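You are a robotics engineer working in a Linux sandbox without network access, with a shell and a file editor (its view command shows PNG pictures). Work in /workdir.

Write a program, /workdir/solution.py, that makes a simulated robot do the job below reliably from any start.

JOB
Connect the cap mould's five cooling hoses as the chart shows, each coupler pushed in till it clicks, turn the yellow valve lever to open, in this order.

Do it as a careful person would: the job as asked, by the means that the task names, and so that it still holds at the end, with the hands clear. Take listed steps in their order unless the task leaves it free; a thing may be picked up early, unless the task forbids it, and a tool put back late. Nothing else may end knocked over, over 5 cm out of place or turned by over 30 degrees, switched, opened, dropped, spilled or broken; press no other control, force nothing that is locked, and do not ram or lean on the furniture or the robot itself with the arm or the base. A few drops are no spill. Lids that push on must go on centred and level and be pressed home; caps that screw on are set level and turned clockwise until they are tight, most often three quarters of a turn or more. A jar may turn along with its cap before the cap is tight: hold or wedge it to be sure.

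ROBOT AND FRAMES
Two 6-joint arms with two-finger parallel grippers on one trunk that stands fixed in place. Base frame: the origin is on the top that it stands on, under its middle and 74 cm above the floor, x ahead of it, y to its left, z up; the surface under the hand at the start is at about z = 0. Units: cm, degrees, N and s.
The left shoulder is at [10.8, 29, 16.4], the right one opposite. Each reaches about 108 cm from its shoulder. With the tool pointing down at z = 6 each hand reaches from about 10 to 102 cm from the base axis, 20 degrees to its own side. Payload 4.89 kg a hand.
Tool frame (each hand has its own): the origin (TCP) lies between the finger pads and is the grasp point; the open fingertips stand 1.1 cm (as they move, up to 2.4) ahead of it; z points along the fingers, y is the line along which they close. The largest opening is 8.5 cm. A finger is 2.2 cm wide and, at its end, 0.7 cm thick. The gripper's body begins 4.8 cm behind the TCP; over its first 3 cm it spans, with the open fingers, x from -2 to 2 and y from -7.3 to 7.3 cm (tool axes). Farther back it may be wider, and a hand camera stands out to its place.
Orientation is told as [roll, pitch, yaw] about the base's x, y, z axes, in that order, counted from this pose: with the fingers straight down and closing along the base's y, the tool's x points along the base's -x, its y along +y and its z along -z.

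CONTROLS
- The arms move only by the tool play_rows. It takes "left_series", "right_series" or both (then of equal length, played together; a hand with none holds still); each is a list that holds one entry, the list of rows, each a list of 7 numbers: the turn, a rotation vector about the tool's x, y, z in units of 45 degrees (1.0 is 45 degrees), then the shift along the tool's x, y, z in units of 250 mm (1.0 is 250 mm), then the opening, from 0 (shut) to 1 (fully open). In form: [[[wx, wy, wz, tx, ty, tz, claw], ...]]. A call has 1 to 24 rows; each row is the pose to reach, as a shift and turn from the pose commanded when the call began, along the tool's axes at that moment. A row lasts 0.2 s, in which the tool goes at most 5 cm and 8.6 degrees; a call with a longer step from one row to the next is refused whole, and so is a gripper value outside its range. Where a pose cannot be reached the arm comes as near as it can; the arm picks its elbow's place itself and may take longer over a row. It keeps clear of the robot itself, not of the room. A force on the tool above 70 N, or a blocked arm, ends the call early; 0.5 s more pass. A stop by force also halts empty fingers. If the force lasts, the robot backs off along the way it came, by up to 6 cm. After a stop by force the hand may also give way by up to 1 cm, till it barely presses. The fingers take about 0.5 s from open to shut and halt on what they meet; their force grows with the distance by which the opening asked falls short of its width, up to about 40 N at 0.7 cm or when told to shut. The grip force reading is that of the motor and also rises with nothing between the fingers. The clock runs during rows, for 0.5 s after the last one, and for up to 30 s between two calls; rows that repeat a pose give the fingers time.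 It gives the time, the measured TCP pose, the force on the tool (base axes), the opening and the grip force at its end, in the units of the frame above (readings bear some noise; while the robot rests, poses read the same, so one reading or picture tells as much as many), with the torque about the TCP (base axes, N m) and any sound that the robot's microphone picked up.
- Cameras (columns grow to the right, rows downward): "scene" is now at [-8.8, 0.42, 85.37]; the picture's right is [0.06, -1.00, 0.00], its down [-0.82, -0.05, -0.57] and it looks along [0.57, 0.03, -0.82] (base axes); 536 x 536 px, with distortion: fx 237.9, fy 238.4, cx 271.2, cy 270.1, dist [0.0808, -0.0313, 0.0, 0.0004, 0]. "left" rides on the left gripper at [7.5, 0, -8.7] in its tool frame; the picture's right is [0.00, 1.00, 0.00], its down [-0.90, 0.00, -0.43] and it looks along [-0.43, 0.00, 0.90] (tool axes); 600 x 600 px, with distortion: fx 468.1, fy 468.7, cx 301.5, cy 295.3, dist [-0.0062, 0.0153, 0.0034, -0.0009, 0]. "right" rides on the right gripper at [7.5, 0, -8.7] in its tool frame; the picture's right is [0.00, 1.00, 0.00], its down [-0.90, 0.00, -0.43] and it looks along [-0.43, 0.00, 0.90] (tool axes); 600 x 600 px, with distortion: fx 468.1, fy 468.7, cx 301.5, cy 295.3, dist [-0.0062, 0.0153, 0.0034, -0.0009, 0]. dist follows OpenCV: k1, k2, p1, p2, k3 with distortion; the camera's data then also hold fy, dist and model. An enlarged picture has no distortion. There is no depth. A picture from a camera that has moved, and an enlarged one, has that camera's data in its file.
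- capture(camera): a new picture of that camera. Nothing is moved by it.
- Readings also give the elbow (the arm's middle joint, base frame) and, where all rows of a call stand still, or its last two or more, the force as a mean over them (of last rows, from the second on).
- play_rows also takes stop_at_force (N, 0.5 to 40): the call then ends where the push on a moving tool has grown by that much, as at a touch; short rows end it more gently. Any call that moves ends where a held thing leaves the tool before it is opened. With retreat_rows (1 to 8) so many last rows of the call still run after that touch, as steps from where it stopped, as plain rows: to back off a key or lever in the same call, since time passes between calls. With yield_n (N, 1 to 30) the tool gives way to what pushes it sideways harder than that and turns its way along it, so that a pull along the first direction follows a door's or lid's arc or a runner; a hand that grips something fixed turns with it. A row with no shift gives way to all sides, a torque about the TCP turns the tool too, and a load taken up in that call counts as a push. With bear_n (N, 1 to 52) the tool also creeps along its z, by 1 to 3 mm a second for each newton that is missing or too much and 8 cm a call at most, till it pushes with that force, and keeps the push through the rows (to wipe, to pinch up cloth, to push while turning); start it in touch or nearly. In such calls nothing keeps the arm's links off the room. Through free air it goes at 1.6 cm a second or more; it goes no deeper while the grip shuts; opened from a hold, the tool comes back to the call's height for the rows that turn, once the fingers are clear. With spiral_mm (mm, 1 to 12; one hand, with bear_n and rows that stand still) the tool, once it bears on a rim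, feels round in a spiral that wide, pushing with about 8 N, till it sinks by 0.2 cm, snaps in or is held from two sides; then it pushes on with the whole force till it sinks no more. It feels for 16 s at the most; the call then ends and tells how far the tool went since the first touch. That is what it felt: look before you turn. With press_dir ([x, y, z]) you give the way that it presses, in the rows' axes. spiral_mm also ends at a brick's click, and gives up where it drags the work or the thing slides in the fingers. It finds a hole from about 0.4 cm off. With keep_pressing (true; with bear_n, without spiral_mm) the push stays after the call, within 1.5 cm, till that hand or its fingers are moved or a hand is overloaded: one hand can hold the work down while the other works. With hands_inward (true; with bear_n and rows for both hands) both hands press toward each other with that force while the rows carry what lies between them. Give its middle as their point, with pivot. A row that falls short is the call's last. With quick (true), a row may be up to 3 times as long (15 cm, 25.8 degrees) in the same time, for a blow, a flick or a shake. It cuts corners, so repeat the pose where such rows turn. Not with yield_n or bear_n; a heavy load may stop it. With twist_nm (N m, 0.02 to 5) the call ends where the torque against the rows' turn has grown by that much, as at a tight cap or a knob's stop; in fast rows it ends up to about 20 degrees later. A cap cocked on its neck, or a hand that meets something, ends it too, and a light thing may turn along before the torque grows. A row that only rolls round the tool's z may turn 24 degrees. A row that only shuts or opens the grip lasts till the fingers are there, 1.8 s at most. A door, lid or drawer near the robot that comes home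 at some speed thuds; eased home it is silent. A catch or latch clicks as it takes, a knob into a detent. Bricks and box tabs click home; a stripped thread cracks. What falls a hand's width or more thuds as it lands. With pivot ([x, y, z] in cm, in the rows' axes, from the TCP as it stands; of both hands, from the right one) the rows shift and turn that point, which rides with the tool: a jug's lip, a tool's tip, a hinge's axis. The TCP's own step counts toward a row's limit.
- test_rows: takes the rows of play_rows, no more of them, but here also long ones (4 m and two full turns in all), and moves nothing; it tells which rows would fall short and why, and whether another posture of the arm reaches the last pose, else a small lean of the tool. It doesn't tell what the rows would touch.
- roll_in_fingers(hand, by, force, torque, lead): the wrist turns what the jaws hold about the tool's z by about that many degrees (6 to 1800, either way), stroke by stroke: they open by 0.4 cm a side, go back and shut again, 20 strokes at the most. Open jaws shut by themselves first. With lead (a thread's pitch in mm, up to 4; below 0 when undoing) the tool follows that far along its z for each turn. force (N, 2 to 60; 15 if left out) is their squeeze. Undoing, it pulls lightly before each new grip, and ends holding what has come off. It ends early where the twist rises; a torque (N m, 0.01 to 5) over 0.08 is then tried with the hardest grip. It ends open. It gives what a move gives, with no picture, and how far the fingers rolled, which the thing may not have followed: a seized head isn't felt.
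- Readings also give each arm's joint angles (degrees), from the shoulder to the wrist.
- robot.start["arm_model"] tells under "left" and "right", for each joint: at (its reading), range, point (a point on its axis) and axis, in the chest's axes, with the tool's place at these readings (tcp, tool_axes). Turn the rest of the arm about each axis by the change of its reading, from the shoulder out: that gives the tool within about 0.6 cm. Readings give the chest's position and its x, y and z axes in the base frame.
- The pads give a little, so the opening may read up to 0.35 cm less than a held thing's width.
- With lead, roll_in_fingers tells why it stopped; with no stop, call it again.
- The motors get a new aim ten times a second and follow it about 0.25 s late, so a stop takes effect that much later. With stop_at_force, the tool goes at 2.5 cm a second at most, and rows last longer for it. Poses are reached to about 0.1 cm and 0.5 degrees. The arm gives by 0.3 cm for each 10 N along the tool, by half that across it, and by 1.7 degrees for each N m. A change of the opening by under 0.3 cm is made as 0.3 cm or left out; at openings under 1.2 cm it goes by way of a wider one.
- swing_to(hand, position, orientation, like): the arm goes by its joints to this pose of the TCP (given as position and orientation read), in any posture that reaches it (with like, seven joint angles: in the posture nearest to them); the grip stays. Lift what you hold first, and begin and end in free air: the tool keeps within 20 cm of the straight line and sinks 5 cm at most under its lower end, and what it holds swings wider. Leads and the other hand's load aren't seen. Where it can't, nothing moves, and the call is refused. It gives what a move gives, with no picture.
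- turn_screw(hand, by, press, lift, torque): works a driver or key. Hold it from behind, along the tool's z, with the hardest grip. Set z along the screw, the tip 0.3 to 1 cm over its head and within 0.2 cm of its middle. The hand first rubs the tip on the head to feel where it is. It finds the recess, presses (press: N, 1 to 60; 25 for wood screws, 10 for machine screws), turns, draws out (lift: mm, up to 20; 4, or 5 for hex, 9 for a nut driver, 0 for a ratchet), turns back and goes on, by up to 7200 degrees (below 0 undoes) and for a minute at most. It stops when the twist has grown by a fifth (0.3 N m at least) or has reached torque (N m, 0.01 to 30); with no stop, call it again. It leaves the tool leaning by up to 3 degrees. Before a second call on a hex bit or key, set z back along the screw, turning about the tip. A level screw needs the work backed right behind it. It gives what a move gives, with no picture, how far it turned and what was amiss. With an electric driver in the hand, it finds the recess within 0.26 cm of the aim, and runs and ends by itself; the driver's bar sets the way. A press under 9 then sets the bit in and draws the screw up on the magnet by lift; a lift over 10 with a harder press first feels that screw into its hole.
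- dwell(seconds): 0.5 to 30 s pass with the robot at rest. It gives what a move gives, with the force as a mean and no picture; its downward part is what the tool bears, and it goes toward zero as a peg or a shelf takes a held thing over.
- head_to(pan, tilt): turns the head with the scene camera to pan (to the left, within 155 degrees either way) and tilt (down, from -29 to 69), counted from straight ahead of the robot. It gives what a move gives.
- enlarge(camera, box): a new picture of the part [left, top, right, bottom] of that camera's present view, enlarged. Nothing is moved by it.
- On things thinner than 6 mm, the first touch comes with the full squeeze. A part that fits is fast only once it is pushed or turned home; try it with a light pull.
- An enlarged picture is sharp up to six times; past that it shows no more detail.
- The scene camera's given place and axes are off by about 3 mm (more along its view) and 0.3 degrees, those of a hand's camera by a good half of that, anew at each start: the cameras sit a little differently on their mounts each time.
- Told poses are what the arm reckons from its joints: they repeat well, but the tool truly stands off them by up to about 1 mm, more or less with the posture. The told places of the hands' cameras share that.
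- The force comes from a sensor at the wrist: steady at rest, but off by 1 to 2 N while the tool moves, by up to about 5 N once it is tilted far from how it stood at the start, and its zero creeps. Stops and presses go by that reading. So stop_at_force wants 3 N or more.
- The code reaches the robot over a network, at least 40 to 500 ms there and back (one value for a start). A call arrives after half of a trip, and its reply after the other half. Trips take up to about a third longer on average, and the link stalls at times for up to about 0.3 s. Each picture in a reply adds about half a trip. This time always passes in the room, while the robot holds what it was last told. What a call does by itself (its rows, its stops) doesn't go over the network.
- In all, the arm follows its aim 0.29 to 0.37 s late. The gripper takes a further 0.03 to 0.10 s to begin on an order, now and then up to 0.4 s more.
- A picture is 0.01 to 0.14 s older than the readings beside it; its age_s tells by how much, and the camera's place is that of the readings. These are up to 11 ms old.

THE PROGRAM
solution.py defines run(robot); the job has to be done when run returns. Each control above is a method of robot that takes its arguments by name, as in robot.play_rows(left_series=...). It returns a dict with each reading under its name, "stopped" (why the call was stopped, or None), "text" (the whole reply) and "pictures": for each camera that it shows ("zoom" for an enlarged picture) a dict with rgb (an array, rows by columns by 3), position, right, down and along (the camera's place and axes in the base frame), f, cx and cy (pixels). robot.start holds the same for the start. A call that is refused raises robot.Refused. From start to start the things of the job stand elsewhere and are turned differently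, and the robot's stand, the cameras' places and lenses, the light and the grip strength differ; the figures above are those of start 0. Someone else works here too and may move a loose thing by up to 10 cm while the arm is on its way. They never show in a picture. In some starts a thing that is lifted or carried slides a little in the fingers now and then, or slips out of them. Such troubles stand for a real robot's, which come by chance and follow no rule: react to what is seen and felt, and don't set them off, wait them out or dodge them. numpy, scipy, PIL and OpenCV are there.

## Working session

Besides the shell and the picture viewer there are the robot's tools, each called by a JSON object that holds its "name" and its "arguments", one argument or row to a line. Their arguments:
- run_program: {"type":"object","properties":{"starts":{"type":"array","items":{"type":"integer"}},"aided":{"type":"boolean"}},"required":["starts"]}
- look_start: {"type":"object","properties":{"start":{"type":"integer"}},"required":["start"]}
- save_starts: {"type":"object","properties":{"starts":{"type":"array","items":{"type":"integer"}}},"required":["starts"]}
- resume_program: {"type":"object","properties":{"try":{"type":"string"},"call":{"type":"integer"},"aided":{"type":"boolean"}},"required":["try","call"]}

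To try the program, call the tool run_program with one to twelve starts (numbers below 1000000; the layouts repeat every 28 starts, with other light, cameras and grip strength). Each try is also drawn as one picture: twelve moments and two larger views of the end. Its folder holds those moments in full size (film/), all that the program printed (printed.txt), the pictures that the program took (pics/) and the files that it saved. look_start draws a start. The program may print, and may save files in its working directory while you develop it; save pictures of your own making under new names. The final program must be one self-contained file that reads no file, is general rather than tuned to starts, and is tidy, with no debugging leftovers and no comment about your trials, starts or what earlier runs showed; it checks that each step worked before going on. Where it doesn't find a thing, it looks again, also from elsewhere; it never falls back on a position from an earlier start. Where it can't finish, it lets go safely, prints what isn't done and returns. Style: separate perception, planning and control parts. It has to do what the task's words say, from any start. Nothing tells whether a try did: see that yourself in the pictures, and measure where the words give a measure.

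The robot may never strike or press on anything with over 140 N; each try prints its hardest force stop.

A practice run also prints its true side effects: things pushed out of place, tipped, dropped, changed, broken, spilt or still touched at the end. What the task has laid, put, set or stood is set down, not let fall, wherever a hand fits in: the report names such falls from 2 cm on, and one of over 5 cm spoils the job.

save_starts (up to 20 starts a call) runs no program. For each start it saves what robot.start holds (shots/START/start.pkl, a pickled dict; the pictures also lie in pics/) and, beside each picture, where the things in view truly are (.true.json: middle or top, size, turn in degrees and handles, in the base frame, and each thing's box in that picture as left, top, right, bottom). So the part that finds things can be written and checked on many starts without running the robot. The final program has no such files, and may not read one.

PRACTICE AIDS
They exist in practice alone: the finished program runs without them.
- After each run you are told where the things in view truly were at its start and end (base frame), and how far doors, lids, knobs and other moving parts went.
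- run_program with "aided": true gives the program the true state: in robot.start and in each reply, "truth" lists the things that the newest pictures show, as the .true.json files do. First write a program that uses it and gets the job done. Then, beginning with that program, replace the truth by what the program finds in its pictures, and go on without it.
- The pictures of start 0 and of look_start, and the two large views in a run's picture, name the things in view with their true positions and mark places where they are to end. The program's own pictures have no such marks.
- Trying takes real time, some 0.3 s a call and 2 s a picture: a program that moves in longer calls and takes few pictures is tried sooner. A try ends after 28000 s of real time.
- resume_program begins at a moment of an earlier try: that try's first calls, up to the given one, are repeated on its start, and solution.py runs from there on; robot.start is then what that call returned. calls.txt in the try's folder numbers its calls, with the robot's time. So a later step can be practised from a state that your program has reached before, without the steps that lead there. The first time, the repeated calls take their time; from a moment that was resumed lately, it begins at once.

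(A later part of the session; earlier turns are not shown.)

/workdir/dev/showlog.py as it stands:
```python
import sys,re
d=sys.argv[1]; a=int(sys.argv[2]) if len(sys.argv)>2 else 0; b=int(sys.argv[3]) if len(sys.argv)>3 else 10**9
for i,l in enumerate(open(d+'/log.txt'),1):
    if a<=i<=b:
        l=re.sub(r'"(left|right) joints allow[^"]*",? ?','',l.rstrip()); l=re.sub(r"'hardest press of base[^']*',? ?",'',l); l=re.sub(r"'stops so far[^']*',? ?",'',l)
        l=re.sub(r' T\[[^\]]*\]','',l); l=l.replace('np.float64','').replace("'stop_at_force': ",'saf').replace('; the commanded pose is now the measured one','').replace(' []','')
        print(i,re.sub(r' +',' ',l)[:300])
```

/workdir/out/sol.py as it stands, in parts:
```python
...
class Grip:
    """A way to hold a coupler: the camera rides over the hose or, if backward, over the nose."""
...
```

View /workdir/out/t.png

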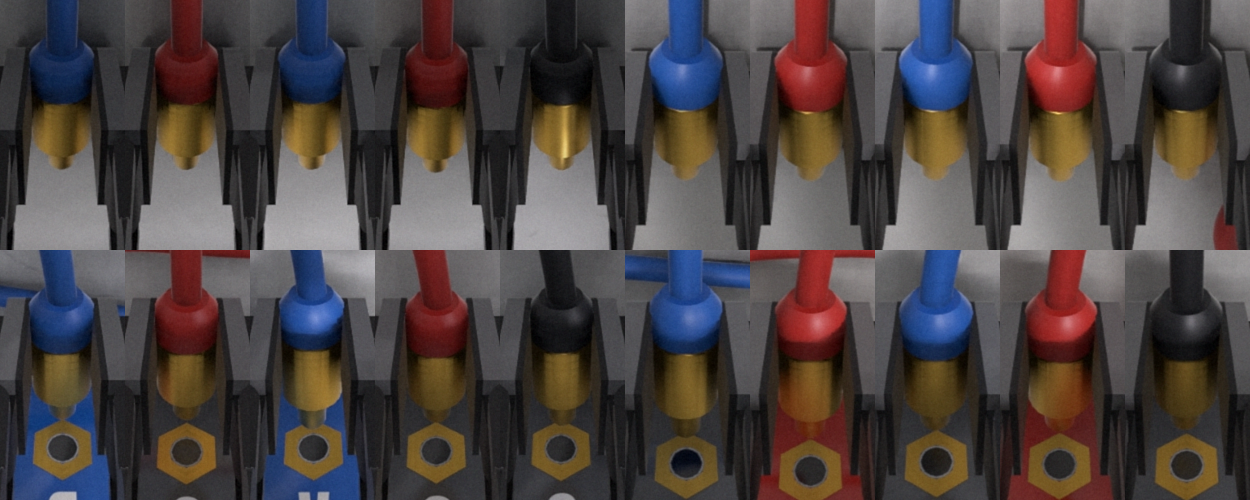

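```bash
cd /workdir && python3 dev/showlog.py runs/014_start36 | grep -v "^[0-9]* t[0-9]\|can_follow\|edges\|offset\|find_socket" | sed -e 's/SURVEY.*/SURVEY/' -e "s/Grip(side=//g; s/backward=//g; s/array//g" | cut -c1-170 | tr '\n' '|' | sed -e 's/|[0-9]*  /; /g' | tr '|' '\n'
```

```text
2 fit_sockets Fixture(x=(45.69033035792721), y=(-9.661517002059501), yaw=(0.35281896269429813))
7 fit_sockets Fixture(x=(45.90283993585116), y=(-9.47387590251238), yaw=(0.18065064193428634))
8 SURVEY; blue ['(35.9,26.5,99)', '(42.2,-7.6,-76)'] below ['blue']; blue ['(34.8,-1.4,-116)', '(47.7,30.7,74)'] below ['blue']; red ['(37.8,-51.6,-90)', '(38.5,-16.9,90)'] below; red ['(28.3,-4.2,68)'] below; black ['(11.8,17.1,109)'] below ['red']
15 PLAN connect red [('right', tilt=10.0, False), 'C', -0.0), ('left', tilt=10.0, False), '6', 0.0)] {'left': ([ 40.07, -14. , 10.23, 0.27, 10. , 0. ]), 'right': ([ 40.16
18 hover [-0.18 -0.04 0. ] -1.9 red 0.89
19 hover [-0.13 -0.05 0. ] -1.4 red 0.80
44 SURVEY; blue ['(35.9,26.5,99)', '(42.2,-7.6,-77)'] below ['blue']; blue ['(34.8,-1.4,-116)', '(47.7,30.7,74)'] below ['blue']; red ['6', 'C'] below; red ['(28.3,-4.2,68)'] below; black ['(11.9,17.1,109)'] below ['red']
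51 PLAN lay red [('right', tilt=10.0, False), None, 0.0)] {'right': ([28.89, 18.51, 2.63, 97.5 , 10. , 0. ])}
53 hover [-0.08 -0.01 0. ] -1.8 red 0.55
56 SURVEY; blue ['(42.2,-7.6,-77)', '(35.9,26.5,99)'] below ['blue']; blue ['(34.8,-1.4,-116)', '(47.7,30.7,74)'] below ['blue']; red ['6', 'C'] below; red ['(28.3,-4.2,67)'] below; black ['(11.9,17.1,109)'] below ['red']
63 PLAN lay red [('right', tilt=10.0, False), None, 0.0)] {'right': ([28.89, 18.51, 2.63, 97.5 , 10. , 0. ])}
65 hover [-0.05 0.29 0. ] 0.8 red 0.46
68 SURVEY; blue ['(35.9,26.5,99)', '(42.2,-7.6,-76)'] below ['blue']; blue ['(34.8,-1.4,-116)', '(47.7,30.7,74)'] below ['blue']; red ['6', 'C'] below; red ['(28.3,-4.2,67)'] below; black ['(11.9,17.1,109)'] below ['red']
75 PLAN lay blue [('right', tilt=10.0, False), None, 0.0)] {'right': ([ 33.11, -13.51, 2.63, -82.5 , 10. , 0. ])}
77 hover [ 0.06 -0.02 0. ] -2.5 blue 0.84
86 SURVEY; blue ['(33.3,-14.8,-80)', '(29.9,19.8,93)'] below; blue ['(45.9,26.0,81)', '(43.4,-8.7,-90)'] below; red ['6', 'C'] below; red ['(28.3,-4.2,67)'] below; black ['(11.9,17.1,110)'] below ['red']
93 PLAN connect blue [('left', tilt=10.0, False), 'B', 0.0), ('right', tilt=10.0, False), '1', -0.0)] {'left': ([39.94, 14.25, 10.23, 0.27, 10. , 0. ]), 'right': ([40.03,
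96 hover [-0.01 0.03 0. ] 1.3 blue 0.77
97 hover [0. 0.03 0. ] -2.7 blue 0.85
125 SURVEY; blue ['B', '(30.7,-9.7,-80)'] below ['blue']; blue ['(43.4,-8.7,-90)', '(45.9,26.0,81)'] below ['blue']; red ['6', 'C'] below; red ['(28.2,-4.2,70)'] below; black ['(11.8,17.1,110)'] below ['red']
132 PLAN finish blue [('left', tilt=10.0, False), '1', 0.0)] {'left': ([39.98, 4. , 10.23, 0.27, 10. , 0. ])}
134 hover [-0.1 0.28 0. ] -0.7 blue 0.54
137 SURVEY; blue ['(30.7,-9.7,-80)', 'B'] below ['blue']; blue ['(43.4,-8.7,-90)', '(45.9,26.0,81)'] below ['blue']; red ['6', 'C'] below; red ['(28.2,-4.2,70)'] below; black ['(11.8,17.1,110)'] below ['red']
144 PLAN finish blue [('left', tilt=10.0, False), '1', 0.0)] {'left': ([39.98, 4. , 10.23, 0.27, 10. , 0. ])}
146 hover [-0.1 0.31 0. ] -0.3 blue 0.54
149 SURVEY; blue ['B', '(30.7,-9.7,-80)'] below ['blue']; blue ['(43.4,-8.7,-90)', '(45.9,26.0,81)'] below ['blue']; red ['6', 'C'] below; red ['(28.2,-4.2,70)'] below; black ['(11.8,17.1,110)'] below ['red']
156 PLAN rake red {'right': ([ 17.96, -6.67, 2.62, 156.53, 0. , 0. ])}
164 SURVEY; blue ['B', '(28.7,-9.7,-84)'] below ['blue']; blue ['(43.4,-8.7,-90)', '(45.9,26.0,81)'] below ['blue']; red ['6', 'C'] below; red ['(17.6,-1.3,81)'] below; black ['(8.6,17.8,108)', '(19.3,-15.0,-69)'] below ['red']
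171 PLAN finish blue [('left', tilt=10.0, False), '1', 0.0)] {'left': ([39.98, 4. , 10.23, 0.27, 10. , 0. ])}
173 hover [-0.01 0.07 0. ] -2.5 blue 0.80
188 SURVEY; blue ['1', 'B'] below ['blue']; blue ['(45.9,26.0,81)', '(43.4,-8.7,-90)'] below ['blue']; red ['6', 'C'] below; red ['(17.6,-1.3,82)'] below; black ['(19.3,-15.0,-68)', '(8.6,17.9,105)'] below ['red']
195 PLAN lay black [('right', tilt=10.0, False), None, 0.0)] {'right': ([ 26. , -16.14, 2.63, -90. , 10. , 0. ])}
197 hover [-0.1 -0.05 0. ] -1.5 black 0.64
206 SURVEY; blue ['1', 'B'] below ['blue']; blue ['(45.9,26.0,81)', '(43.4,-8.7,-90)'] below ['blue']; red ['6', 'C'] below; red ['(10.9,0.4,98)'] below; black ['(28.1,-17.3,-89)', '(29.6,17.1,84)'] below
219 PLAN rake red {'right': ([ 20.99, -3.72, 2.83, 7.85, -15. , 0. ])}
225 SURVEY; blue ['1', 'B'] below ['blue']; blue ['(45.9,26.0,81)', '(43.4,-8.7,-90)'] below ['blue']; red ['(23.4,-33.6,-85)', '(22.8,1.1,88)'] below; red ['6', 'C'] below; black ['(29.6,17.1,84)', '(28.1,-17.4,-90)'] below
232 PLAN lay red [('left', tilt=10.0, False), None, 0.0)] {'left': ([16. , 16.14, 2.63, 90. , 10. , 0. ])}
234 hover [-0.15 0.03 0. ] -0.8 red 0.81
243 SURVEY; blue ['1', 'B'] below ['blue']; blue ['(45.9,26.0,81)', '(43.4,-8.7,-90)'] below ['blue']; red ['(16.0,17.4,91)', '(16.3,-17.2,-89)'] below; red ['6', 'C'] below; black ['(28.1,-17.3,-89)', '(29.6,17.1,84)'] below
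250 PLAN connect red [('right', tilt=10.0, False), 'D', -0.0), ('left', tilt=10.0, False), '5', 0.0)] {'left': ([ 40.09, -18.5 , 10.23, 0.27, 10. , 0. ]), 'right': ([ 40.
253 hover [-0.1 -0.07 0. ] -1.5 red 0.88
254 hover [-0.09 0.07 0. ] -1.0 red 0.84
279 SURVEY; blue ['1', 'B'] below ['blue']; blue ['(45.9,26.0,81)', '(43.4,-8.7,-90)'] below ['blue']; red ['C', '5'] below ['red']; red ['6', 'D'] below ['red']; black ['(28.1,-17.3,-90)', '(29.6,17.1,84)'] below
286 PLAN connect black [('left', tilt=10.0, False), '3', 0.0), ('right', tilt=10.0, False), '4', -0.0)] {'left': ([40.03, -5. , 10.23, 0.27, 10. , 0. ]), 'right': ([ 40.1
289 hover [-0.05 0.05 0. ] 1.0 black 0.81
290 hover [-0.05 -0.08 0. ] 0.5 black 0.86
315 SURVEY; blue ['1', 'B'] below ['blue']; blue ['(43.4,-8.7,-90)', '(45.8,26.0,81)'] below ['blue', 'black']; red ['C', '5'] below ['red']; red ['6', 'D'] below ['red']; black ['4', '3'] below
321 SURVEY; blue ['B', '1'] below ['blue']; blue ['(43.6,-8.8,-91)', '(45.9,25.9,81)'] below ['blue', 'black']; red ['5', 'D'] below ['red']; red ['6', 'C'] below ['red']; black ['4', '3'] below ['blue']
327 SURVEY; blue ['B', '1'] below ['blue']; blue ['(45.7,26.1,79)', '(43.4,-8.6,-92)'] below ['blue', 'black']; red ['5', 'D'] below ['red']; red ['6', 'C'] below ['red']; black ['3', '4'] below
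333 SURVEY; blue ['B', '1'] below ['blue']; blue ['(45.8,26.0,81)', '(43.4,-8.7,-93)'] below ['blue', 'black']; red ['C', '5'] below ['red']; red ['6', 'D'] below ['red']; black ['4', '3'] below
```

View /workdir/runs/014_start36/film.png

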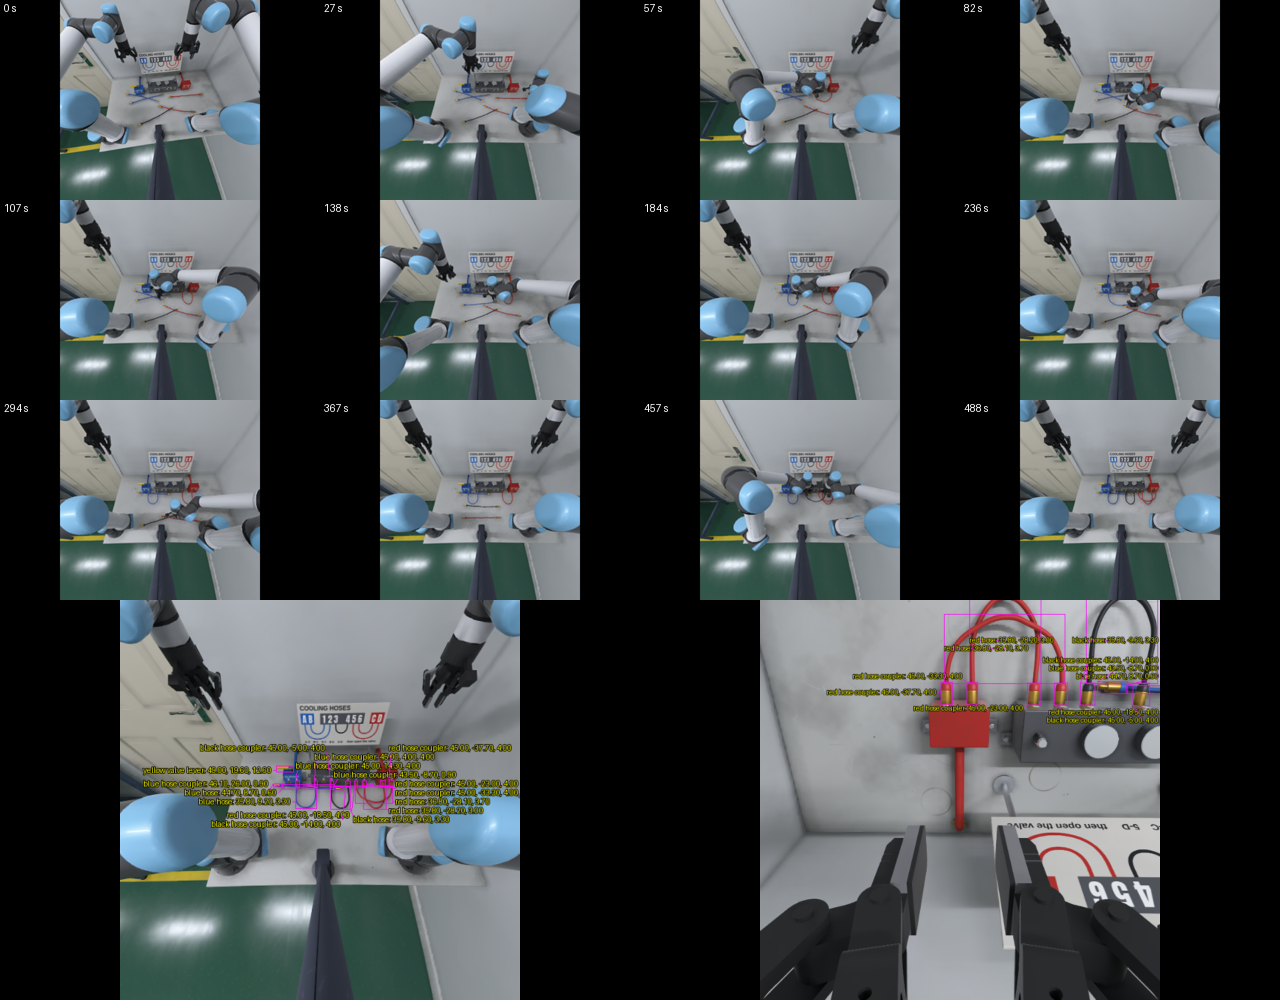

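```bash
cd /workdir && cat > dev/brief.sh <<'E'
python3 /workdir/dev/showlog.py $1 $2 $3 | grep -v "^[0-9]* t[0-9]\|can_follow True\|edges\|offset\|find_socket\|fit_sock" | grep -v "\['[A-D1-6]', '[A-D1-6]'\]" | sed -e 's/SURVEY.*/SURVEY/' -e "s/Grip(side=//g; s/backward=//g; s/array//g; s/ below$//; s/'//g" | cut -c1-130 | tr '\n' '|' | sed -e 's/|[0-9]*  /; /g' | tr '|' '\n'
E
sh dev/brief.sh runs/014_start14 140; echo; sh dev/brief.sh runs/014_start6 230;  python3 dev/showlog.py runs/014_start14 | grep -A9 "PLAN lay red" | grep "^[0-9]* t" | cut -c1-150 | head -16
```

```text
141 PLAN connect black [(left, tilt=10.0, False), 3, 0.0), (right, tilt=10.0, False), 4, -0.0)] {left: ([30.25, 9.99, 10.23, 0.08,
144 hover [-0.13 0.14 0. ] 1.5 black 0.86
145 hover [-0.17 -0.18 0. ] -0.3 black 0.81
170 SURVEY; red [(26.9,-37.8,-98), (31.8,-3.5,82)]; red [(21.5,-27.9,-72), (11.7,5.3,105)]
177 PLAN rake red {right: ([22.22, -5.7 , 2.8 , -7.15, 12. , 0. ])}
183 SURVEY; red [(22.1,-36.9,-91), (22.1,-2.3,89)]; red [(20.7,-28.2,-72), (11.0,5.1,108)]
190 PLAN rake red {left: ([ 20.91, 4.62, 2.8 , -162.4 , 12. , 0. ])}
198 SURVEY; red [(22.0,-36.9,-90), (22.1,-2.3,89)]; red [(20.1,8.5,92), (18.9,-26.2,-95)]
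205 PLAN lay red [(left, tilt=10.0, False), None, 0.0)] {left: ([ 14.82, 14.92, 2.63, 112.5 , 10. , 0. ])}
207 hover [-0.18 0.16 0. ] -0.6 red 0.70
213 SURVEY; red [(22.1,-2.3,89), (22.0,-37.0,-90)]; red [(19.9,8.7,90), (18.6,-26.0,-94)]
220 PLAN lay red [(left, tilt=10.0, False), None, 0.0)] {left: ([ 14.82, 14.92, 2.63, 112.5 , 10. , 0. ])}
222 hover [-0.14 0.17 0. ] -0.1 red 0.76
228 SURVEY; red [(22.1,-2.3,90), (22.0,-36.9,-90)]; red [(20.0,8.7,91), (18.6,-26.0,-94)]
235 PLAN rake red {right: ([12.94, -7.74, 2.8 , 0.22, 12. , 0. ])}
241 SURVEY; red [(12.1,-25.6,-85), (12.1,9.0,81)]; red [(12.2,-2.5,92)]
248 PLAN lay red [(left, tilt=10.0, True), None, 0.0)] {left: ([ 24.09, -16.18, 2.63, 105. , 10. , 0. ])}
250 hover [-0.06 0.12 0. ] 0.7 red 0.95
260 SURVEY; red [(15.0,16.7,107), (24.1,-16.8,-75)]; red [(10.5,-2.7,100)]
266 can_follow False
267 can_follow False
269 PLAN rake red {right: ([ 20.26, -4.41, 2.83, 10.3 , -15. , 0. ])}
275 SURVEY; red [(21.8,-35.7,-88), (18.3,-1.2,98)]; red [(15.6,16.6,114), (24.8,-16.7,-83)]
282 PLAN connect red [(right, tilt=10.0, False), C, -0.0), (left, tilt=10.0, False), 6, 0.0)] {left: ([30.26, 0.99, 10.23, 0.08, 1
285 hover [-0.2 -0.14 0. ] -0.3 red 0.84
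286 hover [-0.14 0.14 0. ] -0.4 red 0.86
312 SURVEY; red [(18.3,-1.2,98), (21.8,-35.7,-88)] below [red]
319 PLAN rake red {right: ([27.35, -2.9 , 2.62, 10.98, 0. , 0. ])}
325 SURVEY; red [(27.3,-34.5,-91), (27.7,0.1,91)] below [red, black]
332 PLAN rake red {right: ([ 18.86, -14.24, 2.8 , -6.56, 12. , 0. ])}
338 SURVEY; red [C, (16.2,0.9,86)] below [red]; red [6] below [red]
344 SURVEY; red [C, (16.1,0.9,86)] below [red]; red [6] below [red]
350 SURVEY; red [C, (16.3,0.9,85)] below [red]; red [6] below [red]
356 SURVEY; red [C, (16.2,0.9,84)] below [red]; red [6] below [red]

230  blue [(14.9,17.2,90), (15.1,-17.4,-90)]; red [(22.0,3.3,77)] below [black]
236 PLAN lay blue [(left, tilt=10.0, False), None, 0.0)] {left: ([15.61, 18.51, 2.63, 82.5 , 10. , 0. ])}
238 hover [-0.28 -0.02 0. ] 0.2 blue 0.76
247 SURVEY; blue [(11.6,-14.6,-97), (16.0,19.7,83)]; red [(22.0,3.3,77)] below [black]
254 PLAN connect blue [(left, tilt=6.0, False), A, 0.0), (right, tilt=10.0, False), 2, -0.0)] {left: ([30.04, 28.67, 10.18, 0.27, 
257 hover [-0.29 0.03 0. ] -0.2 blue 0.83
258 hover [-0.22 -0.35 0. ] -0.9 blue 0.81
283 SURVEY; red [(22.0,3.3,77)] below [black]
290 PLAN lay red [(left, tilt=22.0, False), None, 0.0)] {left: ([16. , 15.72, 2.71, 90. , 22. , 0. ])}
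292 hover [-0.3 -0.09 0. ] 5.1 red 0.51
295 SURVEY; red [(22.0,3.3,77)] below [black]
302 PLAN lay red [(left, tilt=22.0, False), None, 0.0)] {left: ([16. , 15.72, 2.71, 90. , 22. , 0. ])}
304 hover [-0.31 -0.09 0. ] 5.0 red 0.51
307 SURVEY; red [(22.0,3.3,77)] below [black]
314 PLAN rake red {right: ([ 29.22, -4.62, 2.62, -11.31, 0. , 0. ])}
320 SURVEY; red [(22.5,-32.9,-106), (33.0,-0.1,67)] below [red]
327 PLAN lay red [(right, tilt=22.0, False), None, 0.0)] {right: ([ 16. , -15.72, 2.71, -90. , 22. , 0. ])}
329 hover [-0.19 -0.48 0. ] 0.3 red 0.74
338 SURVEY; red [(16.1,-16.9,-90), (16.2,17.5,90)]
345 PLAN connect red [(right, tilt=6.0, False), D, -0.0), (left, tilt=10.0, False), 5, 0.0)] {left: ([30.08, -8.58, 10.23, 0.27, 1
348 hover [-0.17 -0.43 0. ] 0.2 red 0.86
349 hover [-0.26 0.03 0. ] -0.6 red 0.84
374 SURVEY
380 lever 1.1666666666666665
387 lever 88.98351690092377
206 t395.1 n19 l [20.09 6.13 9.52 92.02 10.2 0.1 ] F[ 0.5 -0.2 -0.5] op3.00
208 t397.5 n2 l [20.03 6.64 7.08 91.42 10.2 0.1 ] F[0.5 0.1 0.2] op3.00
209 t400.9 n11 {saf9.0} l [20.04 7.27 2.86 91.33 9.8 -0.39] F[ 2.2 -1.2 7.5] op3.04
210 t407.2 n1 l [20.15 7.27 2.95 91.1 10. -0.59] F[6.1 2.1 9.3] op2.13
211 t410.0 n1 l [20.17 7.3 3.03 90.96 10.1 -0.79] F[-0.1 -0.4 0.5] op2.96
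212 t415.4 n21 l [45.09 35.49 49.06 0.31 -0.6 -0.6 ] F[ 0.3 -0.2 -0.1] op2.96
221 t423.4 n18 l [19.92 6.37 9.49 90.58 10.4 -0.1 ] F[-0.2 -0.1 0. ] op2.96
223 t425.8 n2 l [19.83 6.85 7.08 90.57 9.9 0.39] F[ 0.3 -0.5 -0.2] op2.96
224 t429.2 n11 {saf9.0} l [19.86 7.54 2.81 90.11 9.9 -0.49] F[ 3.6 -0.8 4.4] op3.04
225 t435.4 n1 l [19.95 7.54 2.89 89.8 10. -0.59] F[ 5.4 -0.3 7.7] op2.24
226 t438.2 n1 l [20.03 7.54 2.92 89.68 10. -0.69] F[0.2 0.2 0.4] op3.00
227 t443.4 n20 l [44.95 35.24 49.41 0.3 -0.4 -0.3 ] F[ 0.3 -0.6 -0.1] op3.00
249 t476.4 n20 l [ 12.07 9.82 9.53 -99.22 9.7 -0.1 ] F[-0.1 0.2 1.3] op3.00
251 t478.8 n2 l [ 11.99 9.26 7.08 -98.4 10.1 0. ] F[ 0. -0.3 1.1] op3.00
252 t482.2 n11 {saf9.0} l [ 12. 8.46 2.56 -98.4 10.1 0. ] F[ 0.4 -0.1 1.4] op3.00
253 t483.8 n1 l [ 11.98 8.48 2.57 -98.4 10.1 0. ] F[0. 0. 1.1] op1.77
```

```bash
cd /workdir; wc -l src/*.py; cat src/a_head.py
```

```text
  139 src/a_head.py
  441 src/b_perception.py
  607 src/c_planning.py
  432 src/d_control.py
   34 src/z_debug.py
 1653 total
"""Connect the cap mould's five cooling hoses as the chart shows, then open the valve.

The program works in rounds: it surveys the bench, plans one action and carries it out.
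A hose whose couplers lie free is taken with both hands, bent to a U and plugged in. Any
other hose is first laid where both hands can take it. Lengths are in cm, angles in
degrees and forces in N; places are in the base frame unless said otherwise.
"""
import itertools
from dataclasses import dataclass, field, replace

import cv2
import numpy as np
from scipy import ndimage, optimize
from scipy.spatial import cKDTree
from scipy.spatial.transform import Rotation

# ======================================================================================
# Dimensions and geometry
# ======================================================================================

# The fixture's frame: origin on the bench under the middle of the socket faces, x into them.
SOCKETS = {"A": 28.25, "B": 23.75, "1": 13.5, "2": 9.0, "3": 4.5,
           "4": -4.5, "5": -9.0, "6": -13.5, "C": -23.75, "D": -28.25}
SOCKET_HEIGHT = 4.0
MOULD = ((0, -15.75, 0), (8, 15.75, 10))
MOULD_PINS = ((1.5, -14.8, 10), (7, 14.8, 13.6))
SUPPLY = ((0, 21.25, 0), (6, 30.75, 10))
RETURN = ((0, -30.75, 0), (6, -21.25, 10))
LEVER = ((1.8, 24.5, 10), (4.2, 33.8, 14))
PIPEWORK = ((6, -30, 0), (28, 30, 9))
BRACKETS = ((2, -21.25, 0), (6, 21.25, 1.5))
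CHART = ((13.5, -21.5, 0), (17, 21.5, 38))
BACK_WALL = ((28, -150, -80), (40, 150, 150))
SIDE_WALL = ((-150, -80, -80), (40, -58.9, 150))
BENCH_HALF_WIDTH = 60.0
LEVER_PIVOT = (3.0, 26.0)
LEVER_TOP = 13.9

# A coupler's stations along its axis, from its middle toward its nose.
NOSE_TIP, SHOULDER, COLLAR_FRONT, COLLAR_BACK = 2.4, 1.0, -1.2, -2.4
BODY_RADIUS, NOSE_RADIUS, HOSE_RADIUS = 0.9, 0.435, 0.45
HOSE_LENGTH = 30.0
COLOURS = ("blue", "red", "black")

SIDES = {"left": 1, "right": -1}
UP = np.array([0.0, 0.0, 1.0])
FINGERS_DOWN = np.diag([-1.0, 1.0, -1.0])


def direction(heading):
    """Level unit vectors for headings."""
    angle = np.radians(heading)
    return np.stack([np.cos(angle), np.sin(angle), np.zeros_like(angle)], axis=-1)


def heading_of(vector):
    return np.degrees(np.arctan2(vector[..., 1], vector[..., 0]))


def wrap(angle):
    return (angle + 180.0) % 360.0 - 180.0


def length(vector):
    return np.linalg.norm(vector, axis=-1)


def unit(vector):
    return vector / np.maximum(length(vector), 1e-9)[..., None]


def ramp(value, low, high):
    return np.clip((value - low) / (high - low), 0.0, 1.0)


def grid(*axes):
    """All combinations of the axes' values, one to a row."""
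    return np.stack(np.meshgrid(*axes, indexing="ij"), axis=-1).reshape(-1, len(axes)).astype(float)


def around(reach, step):
    count = int(round(reach / step))
    return np.arange(-count, count + 1) * step


def place_points(points, frames):
    """Local points (n, 3) set into level frames (..., [x, y, yaw]); gives (..., n, 3)."""
    frames = np.asarray(frames, float)[..., None, :]
    points = np.asarray(points, float).reshape(-1, 3)
    origin = frames * [1, 1, 0]
    return (origin + points[:, :1] * direction(frames[..., 2])
            + points[:, 1:2] * direction(frames[..., 2] + 90) + points[:, 2:] * UP)


@dataclass
class Fixture:
    """The mould with its two manifolds, lever and chart."""
    x: float
    y: float
    yaw: float

    def world(self, local):
        return place_points(local, [self.x, self.y, self.yaw]).reshape(np.shape(local))

    def local(self, world):
        axes = np.array([direction(self.yaw), direction(self.yaw + 90), UP])
        return (world - np.array([self.x, self.y, 0.0])) @ axes.T

    def socket(self, name, standoff=0.0):
        """The point on a socket's axis that far in front of its face."""
        return self.world([-standoff, SOCKETS[name], SOCKET_HEIGHT])


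@dataclass
class Coupler:
    centre: np.ndarray
    heading: float
    colour: str
    socket: str = None

    def at(self, station):
        return self.centre + station * direction(self.heading)


@dataclass(eq=False)
class Hose:
    """A hose's line from collar to collar, and those of its couplers that are in sight."""
    colour: str
    line: np.ndarray
    ends: list
    below: list = field(default_factory=list)

    def plugged(self):
        return [end for end in self.ends if end.socket]

    def loose(self):
        return [end for end in self.ends if not end.socket]
```

```bash
cd /workdir; cat src/d_control.py
```

```text
# ======================================================================================
# Control
# ======================================================================================

class Setback(Exception):
    """A step didn't go as planned."""


class Arms:
    """Moves the hands along routes and keeps the latest readings."""
    MAX_ROWS = 24

    def __init__(self, robot):
        self.robot = robot
        self.pose = {side: np.zeros(6) for side in SIDES}
        self.jaws = {side: min(FULL_OPENING, robot.start[side + "_opening"]) for side in SIDES}
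        self.clicked = False
        self.tracks = {side: [] for side in SIDES}
        self.note(robot.start)

    def note(self, reply):
        self.reply = reply
        self.clicked |= any(line.startswith("heard") and ("snap" in line or "click" in line)
                            for line in reply["text"].splitlines())
        for side in SIDES:
            turn = Rotation.from_euler("xyz", reply[side + "_orientation"], degrees=True)
            yaw, roll, pitch = turn.as_euler("ZXY", degrees=True)
            before = self.pose[side][3]
            self.pose[side] = np.array([*reply[side + "_position"], before + wrap(yaw - before), -pitch, roll])

    def opening(self, side):
        return self.reply[side + "_opening"]

    def series(self, base, poses, sides):
        rows = {}
        for side in sides:
            track, axes = np.array([pose[side] for pose in poses]), rotation(base[side])
            turns = Rotation.from_matrix(axes.T @ rotation(track)).as_rotvec(degrees=True) / 45
            shifts = (track[:, :3] - base[side][:3]) @ axes / 25
            rows[side + "_series"] = [np.c_[turns, shifts, np.full(len(track), self.jaws[side] / FULL_OPENING)].tolist()]
        return rows

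    def play(self, base, poses, sides, **options):
        try:
            self.note(self.robot.play_rows(**self.series(base, poses, sides), **options))
        except self.robot.Refused as refusal:
            raise Setback(f"a move was refused: {refusal}") from refusal

    def follow(self, route, step=4.5, touch=None):
        """Follows a route. With touch, a push of that force ends it, and the result is True."""
        sides = {side for waypoint in route for side in waypoint}
        base = dict(self.pose)
        poses = spread(base, route + route[-1:], step, 7.0)
        for first in range(0, len(poses), self.MAX_ROWS):
            part = poses[first:first + self.MAX_ROWS]
            self.play(base, part, sides, **({"stop_at_force": touch} if touch else {}))
            base, stopped = part[-1], self.reply["stopped"]
            reached = np.argmin([sum(length(pose[side] - self.pose[side]) for side in sides) for pose in part])
            for side in sides:
                self.tracks[side] += [pose[side] for pose in part[:reached + 1]]
            if stopped and touch and "as was asked" in stopped:
                return True
            if stopped:
                if "blocked" in stopped and reached:
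                    self.play(self.pose, part[max(0, reached - 2):reached][::-1], sides)
                raise Setback(stopped)
            for side in sides:
                error = self.pose[side] - base[side]
                if length(error[:3]) > 1.0 or length(error[3:]) > 5:
                    raise Setback(f"the {side} hand fell short")
        return False

    def way_back(self, side):
        """The way that a hand has come since it was last parked, in reverse and over the hoses."""
        return [{side: at_height(pose, max(pose[2], 7.0))} for pose in self.tracks[side][::-1] + [PARK[side]]]

    def forget_track(self, side):
        self.tracks[side] = []

    def set_jaws(self, sides, opening):
        self.jaws.update(dict.fromkeys(sides, opening))
        self.play(self.pose, [self.pose], sides)

    def feel_for_bore(self, side, axis):
        """Presses along an axis and feels round in a spiral till the nose sinks in."""
        press = (axis @ rotation(self.pose[side])).tolist()
        self.play(self.pose, [self.pose] * 3, [side], bear_n=30, spiral_mm=6, press_dir=press)

    def can_follow(self, route):
        """Asks the robot whether its arms reach the route's waypoints."""
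        poses = spread(self.pose, route, 100.0, 100.0)[:self.MAX_ROWS]
        sides = {side for waypoint in route for side in waypoint}
        try:
            return "fall short" not in self.robot.test_rows(**self.series(self.pose, poses, sides))["text"]
        except self.robot.Refused:
            return True


class Eyes:
    """Takes pictures and hands them to perception."""
    HEAD_POSES = ((0, 62), (12, 55), (-12, 68))

    def __init__(self, robot):
        self.robot = robot
        self.shift = np.zeros(3)
        self.overview = None
        self.head_poses = itertools.cycle(self.HEAD_POSES)

    def turn_head(self):
        pan, tilt = next(self.head_poses)
        self.robot.head_to(pan=pan, tilt=tilt)
        self.overview = View(self.robot.capture(camera="scene")["pictures"]["scene"], self.shift)

    def zoom(self, points):
        box = self.overview.box_round(points)
        return View(self.robot.enlarge(camera="scene", box=box)["pictures"]["zoom"], self.shift)

    def hand(self, side):
        return View(self.robot.capture(camera=side)["pictures"][side])

    def persist(self, look, what):
        """Looks, from other head poses too, till something is found."""
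        for _ in range(2 * len(self.HEAD_POSES)):
            found = look()
            if found is not None:
                return found
            self.turn_head()
        raise Setback(f"{what} wasn't found")

    def fixture(self):
        rough = locate_manifolds(self.overview)
        if rough is None:
            return None
        views = [(self.zoom(rough.world(grid([-3, 3], span, [SOCKET_HEIGHT]))), names)
                 for span, names in (([0, 33], "AB123"), ([-33, 0], "456CD"))]
        return fit_sockets(views, rough, 2.1)

    def chart(self, fixture):
        return read_chart(self.zoom(fixture.world(grid([15], [-23, 23], [13, 39]))), fixture)

    def lever(self, fixture):
        return lever_angle(self.zoom(fixture.world(grid([-9, 9], [18, 38], [LEVER_TOP]))), fixture)

    def bench(self, fixture):
        halves = ((-3, fixture.y + BENCH_HALF_WIDTH - 3), (fixture.y - BENCH_HALF_WIDTH + 3, 3))
        return BenchMap([self.zoom(grid([-4, fixture.x + 10], half, [0])) for half in halves], fixture)


class Job:
    MAX_ROUNDS = 45
    TOUCH = 9.0

    def __init__(self, robot):
        self.arms, self.eyes = Arms(robot), Eyes(robot)
        self.fixture = self.links = self.planner = None
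        self.history = History()
        self.seated = {}
        self.held = {}
        self.grip_marks = {}
        self.trail = []
        self.valve_open = False

    # ---- the job as a whole ----------------------------------------------------------

    def run(self):
        try:
            self.get_bearings()
            self.connect_hoses()
            self.open_valve()
        except Setback as setback:
            print("Giving up:", setback)
            self.let_go_and_park()
        self.report()

    def report(self):
        missing = [name for name in SOCKETS if name not in self.seated]
        if missing:
            print("Not done: no coupler is seated in", ", ".join(missing))
        print("The valve is open." if self.valve_open else "Not done: the valve isn't open.")

    def get_bearings(self):
        """Finds the fixture, reads the chart and trues the head's camera by those of the hands."""
        self.arms.jaws = dict.fromkeys(SIDES, JAW_GAP)
        self.arms.follow([{side: at_height(pose, PARK[side][2]) for side, pose in self.arms.pose.items()}, PARK])
        self.arms.tracks = {side: [] for side in SIDES}
        self.eyes.turn_head()
        seen = self.eyes.persist(self.eyes.fixture, "the mould")
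        self.links = self.eyes.persist(lambda: self.eyes.chart(seen), "the chart")
        print("Chart:", ", ".join(f"{colour} {left}-{right}" for colour, left, right in self.links))
        self.fixture = seen
        views = []
        for side, names in (("left", "AB12"), ("right", "56CD")):
            route = inspection_route(seen, self.arms.pose, side)
            if route:
                self.arms.follow(route)
                views.append((self.eyes.hand(side), names))
        for side in SIDES:
            self.park(side)
        close = fit_sockets(views, seen, 1.5) if views else None
        if close is not None:
            self.fixture = Fixture(close.x, close.y, (close.yaw + seen.yaw) / 2)
            self.eyes.shift = np.array([close.x - seen.x, close.y - seen.y, 0.0])

    def connect_hoses(self):
        idle = 0
        for _ in range(self.MAX_ROUNDS):
            hoses = self.survey()
            if len(self.seated) == len(SOCKETS):
                return
            self.planner = Planner(self.fixture, self.links, hoses, self.history)
            plan = next((plan for plan in itertools.islice(self.planner.proposals(), 40)
                         if self.arms.can_follow(plan.rehearsal)), None)
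            if plan is None:
                idle += 1
                if idle > len(Eyes.HEAD_POSES):
                    raise Setback("no way is left to take up the remaining hoses")
                self.eyes.turn_head()
                continue
            idle = 0
            self.history.plans.append(plan)
            print(f"{plan.kind} {plan.hose.colour}", *(hold.socket for hold in plan.holds if hold.socket))
            try:
                self.carry_out(plan)
            except Setback as setback:
                print("  setback:", setback)
                self.recover(plan)
        raise Setback("too many rounds")

    def survey(self):
        bench = self.eyes.bench(self.fixture)
        return find_hoses(bench, list(self.seated.values()))

    # ---- actions ---------------------------------------------------------------------

    def carry_out(self, plan):
        if plan.kind == "rake":
            return self.rake(plan)
        self.arms.follow(plan.approach)
        self.take(plan.holds)
        if plan.kind == "lay":
            return self.lay(plan.holds[0].grip.side, plan.route)
        self.carry(plan.route)
        for hold in plan.holds:
            self.plug(hold)
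            self.release([hold.grip.side])
        self.history.plans.clear()

    def take(self, holds):
        """Looks at the couplers from above, and grips them."""
        poses = {}
        for hold in holds:
            side, due = hold.grip.side, hold.coupler
            seen, fit = fit_lying_coupler(self.eyes.hand(side), due.centre, due.heading, 1.25, 20)
            if fit < 0.55 or length(seen.centre - due.centre) > 1.3 or seen.colour != due.colour:
                raise Setback(f"the {side} hand doesn't find its coupler where it lay")
            poses[side] = hold.grip.pose(seen.centre, hold.grip.unwind(due.heading) + wrap(seen.heading - due.heading))
        self.arms.follow([{side: backed_off(pose, 4.5) for side, pose in poses.items()}])
        self.lower(poses, 0.35)
        self.arms.set_jaws(poses, 0.0)
        for hold in holds:
            if abs(self.arms.opening(hold.grip.side) - 2 * BODY_RADIUS + 0.05) > 0.25:
                raise Setback(f"the {hold.grip.side} hand didn't get its coupler")
        self.held = {hold.grip.side: hold for hold in holds}
        self.trail = [poses]
        for hold in holds:
            if hold.socket:
                self.grip_marks[hold.grip.side] = self.mark_grip(hold)

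    def mark_grip(self, hold):
        """Notes how a coupler shows in the hand, so that a slide in the fingers can be seen later."""
        view = self.eyes.hand(hold.grip.side)
        centre, axis, upward = hold.grip.carried(self.arms.pose[hold.grip.side])
        offset = held_offset(view, centre, axis, upward)
        return offset, brass_edges(view, centre + offset * np.cross(upward, axis), axis, upward)

    def lower(self, poses, tolerance):
        """Goes down to poses by touch; it is a setback to meet something early."""
        if self.arms.follow([poses], step=0.5, touch=self.TOUCH):
            if any(self.arms.pose[side][2] - pose[2] > tolerance for side, pose in poses.items()):
                raise Setback("the fingers came down on something")

    def carry(self, route, step=3.5):
        self.trail += route
        self.arms.follow(route, step)
        for side in self.held:
            if self.arms.opening(side) < 2 * BODY_RADIUS - 0.4:
                raise Setback(f"the coupler slipped from the {side} hand")

    def lay(self, side, route):
        """Carries the held coupler along a route that ends on the bench, and lets go there."""
        self.carry(route[:-1], step=3.0)
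        self.arms.follow(route[-1:], step=0.5, touch=self.TOUCH)
        self.release([side])

    def release(self, sides):
        """Lets go, draws back and parks."""
        self.arms.set_jaws(sides, JAW_GAP)
        for side in sides:
            self.held.pop(side, None)
        for side in sorted(sides, key=lambda s: withdrawal(self.fixture, self.arms.pose, s) is None):
            self.withdraw(side)

    def withdraw(self, side):
        route = withdrawal(self.fixture, self.arms.pose, side)
        if route is None:
            return self.park(side)
        self.arms.follow(route)
        self.arms.forget_track(side)

    def park(self, side):
        if length(self.arms.pose[side] - PARK[side]) > 3:
            self.arms.follow(transit(self.fixture, self.arms.pose, side, PARK[side]) or self.arms.way_back(side))
        self.arms.forget_track(side)

    def plug(self, hold):
        """Lines the held coupler up with its socket by sight, and pushes it in till it clicks."""
        side, inward = hold.grip.side, direction(self.fixture.yaw)
        self.carry(ready_route(hold, self.fixture), step=2.5)
        view = self.eyes.hand(side)
        socket = find_socket(view, self.fixture, hold.socket)
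        if socket is None:
            raise Setback(f"socket {hold.socket} isn't in sight")
        offset, edges = self.grip_marks[side]
        centre, axis, upward = hold.grip.carried(self.arms.pose[side])
        centre = centre + offset * np.cross(upward, axis)
        edges_now = brass_edges(view, centre, axis, upward)
        nose = centre + NOSE_TIP * axis
        mouth = shifted(self.arms.pose[side], socket - nose)

        def depth():
            return (self.arms.pose[side] - mouth)[:3] @ inward

        def push(force):
            goal = shifted(self.arms.pose[side], (1.2 - SEATED_GAP - depth()) * inward)
            self.arms.follow([{side: goal}], step=0.15, touch=force)

        self.arms.follow([{side: shifted(mouth, -0.6 * inward)}], step=1.0)
        self.arms.clicked = False
        push(14)
        if not self.arms.clicked and depth() < 0.6:
            self.arms.feel_for_bore(side, inward)
        for force in (30, 40):
            if not self.arms.clicked and depth() > 0.6:
                push(force)
        if not self.arms.clicked:
            raise Setback(f"no click at socket {hold.socket}")
        self.seated[hold.socket] = seated_coupler(self.fixture, hold.socket, hold.coupler.colour)

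    def rake(self, plan):
        (side,) = plan.route[0]
        self.arms.jaws[side] = 0.0
        self.arms.follow(plan.approach)
        self.lower(plan.route[1], 0.35)
        self.arms.follow(plan.route[2:], step=0.5, touch=15)
        self.withdraw(side)
        self.arms.set_jaws([side], JAW_GAP)

    def open_valve(self):
        for _ in range(4):
            angle = self.eyes.persist(lambda: self.eyes.lever(self.fixture), "the lever")
            self.valve_open = angle > 86
            if self.valve_open:
                return
            start = lever_pose(self.fixture, angle)
            self.arms.jaws["left"] = 4.2
            self.arms.follow([{"left": at_height(start, TRAVEL_HEIGHT + 4)}, {"left": shifted(start, 4.5 * UP)}])
            self.lower({"left": start}, 0.8)
            self.arms.set_jaws(["left"], 2.35)
            arc = [{"left": lever_pose(self.fixture, turn)} for turn in np.linspace(angle, 95, 20)[1:]]
            self.arms.follow(arc, step=0.5, touch=30)
            self.arms.set_jaws(["left"], 4.2)
            self.arms.follow([{"left": at_height(self.arms.pose["left"], TRAVEL_HEIGHT + 4)}, {"left": PARK["left"]}])
        raise Setback("the lever doesn't turn all the way")

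    # ---- after a setback -------------------------------------------------------------

    def recover(self, plan):
        """Sets down what is still held, where it can be taken up again, and parks."""
        for _ in range(3):
            try:
                return self.set_down(plan)
            except Setback as setback:
                print("  setback while setting down:", setback)
        self.let_go_and_park()

    def set_down(self, plan):
        arms = self.arms
        self.held = {side: hold for side, hold in self.held.items() if arms.opening(side) > 0.5}
        for side, hold in self.held.items():
            centre, axis, _ = hold.grip.carried(arms.pose[side])
            gap = -self.fixture.local(centre + NOSE_TIP * axis)[0]
            if hold.socket and gap < 1.0 and abs(centre[2] - SOCKET_HEIGHT) < 1.5:
                arms.follow([{side: shifted(arms.pose[side], (gap - READY_GAP) * axis)}], step=0.4, touch=25)
        empty = [side for side in SIDES if side not in self.held and length(arms.pose[side] - PARK[side]) > 3]
        if empty:
            self.release(empty)
        if len(self.held) == 1:
            ((side, hold),) = self.held.items()
            partner = hold.socket and next(n for n in self.planner.link_at(hold.socket)[1:] if n != hold.socket)
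            anchor = partner if partner in self.seated else None
            route = next(self.planner.set_down_routes(plan.hose, hold, arms.pose, anchor), None)
            if route:
                return self.lay(side, route)
        if self.held:
            self.retrace()

    def retrace(self):
        """Takes what is held back the way it came, and lets go of it on the bench."""
        track = [{side: poses[side] for side in self.held}
                 for poses in itertools.accumulate(self.trail, lambda before, now: {**before, **now})]
        nearest = int(np.argmin([sum(length(poses[side] - self.arms.pose[side]) for side in poses) for poses in track]))
        self.arms.follow(track[max(nearest, 1):0:-1] + [{s: shifted(p, 3 * UP) for s, p in track[0].items()}], step=3.0)
        self.arms.follow(track[:1], step=0.5, touch=self.TOUCH)
        self.release(list(self.held))

    def let_go_and_park(self):
        """The last resort: lowers what is held till it touches, opens and draws back."""
        if self.fixture is None:
            return
        for side in SIDES:
            try:
                if side in self.held:
                    low = at_height(self.arms.pose[side], BODY_RADIUS + 2.0)
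                    self.arms.follow([{side: low}], step=0.5, touch=self.TOUCH)
                if length(self.arms.pose[side] - PARK[side]) > 3:
                    self.release([side])
            except Setback as setback:
                print(f"The {side} hand couldn't draw back:", setback)


def run(robot):
    Job(robot).run()
```

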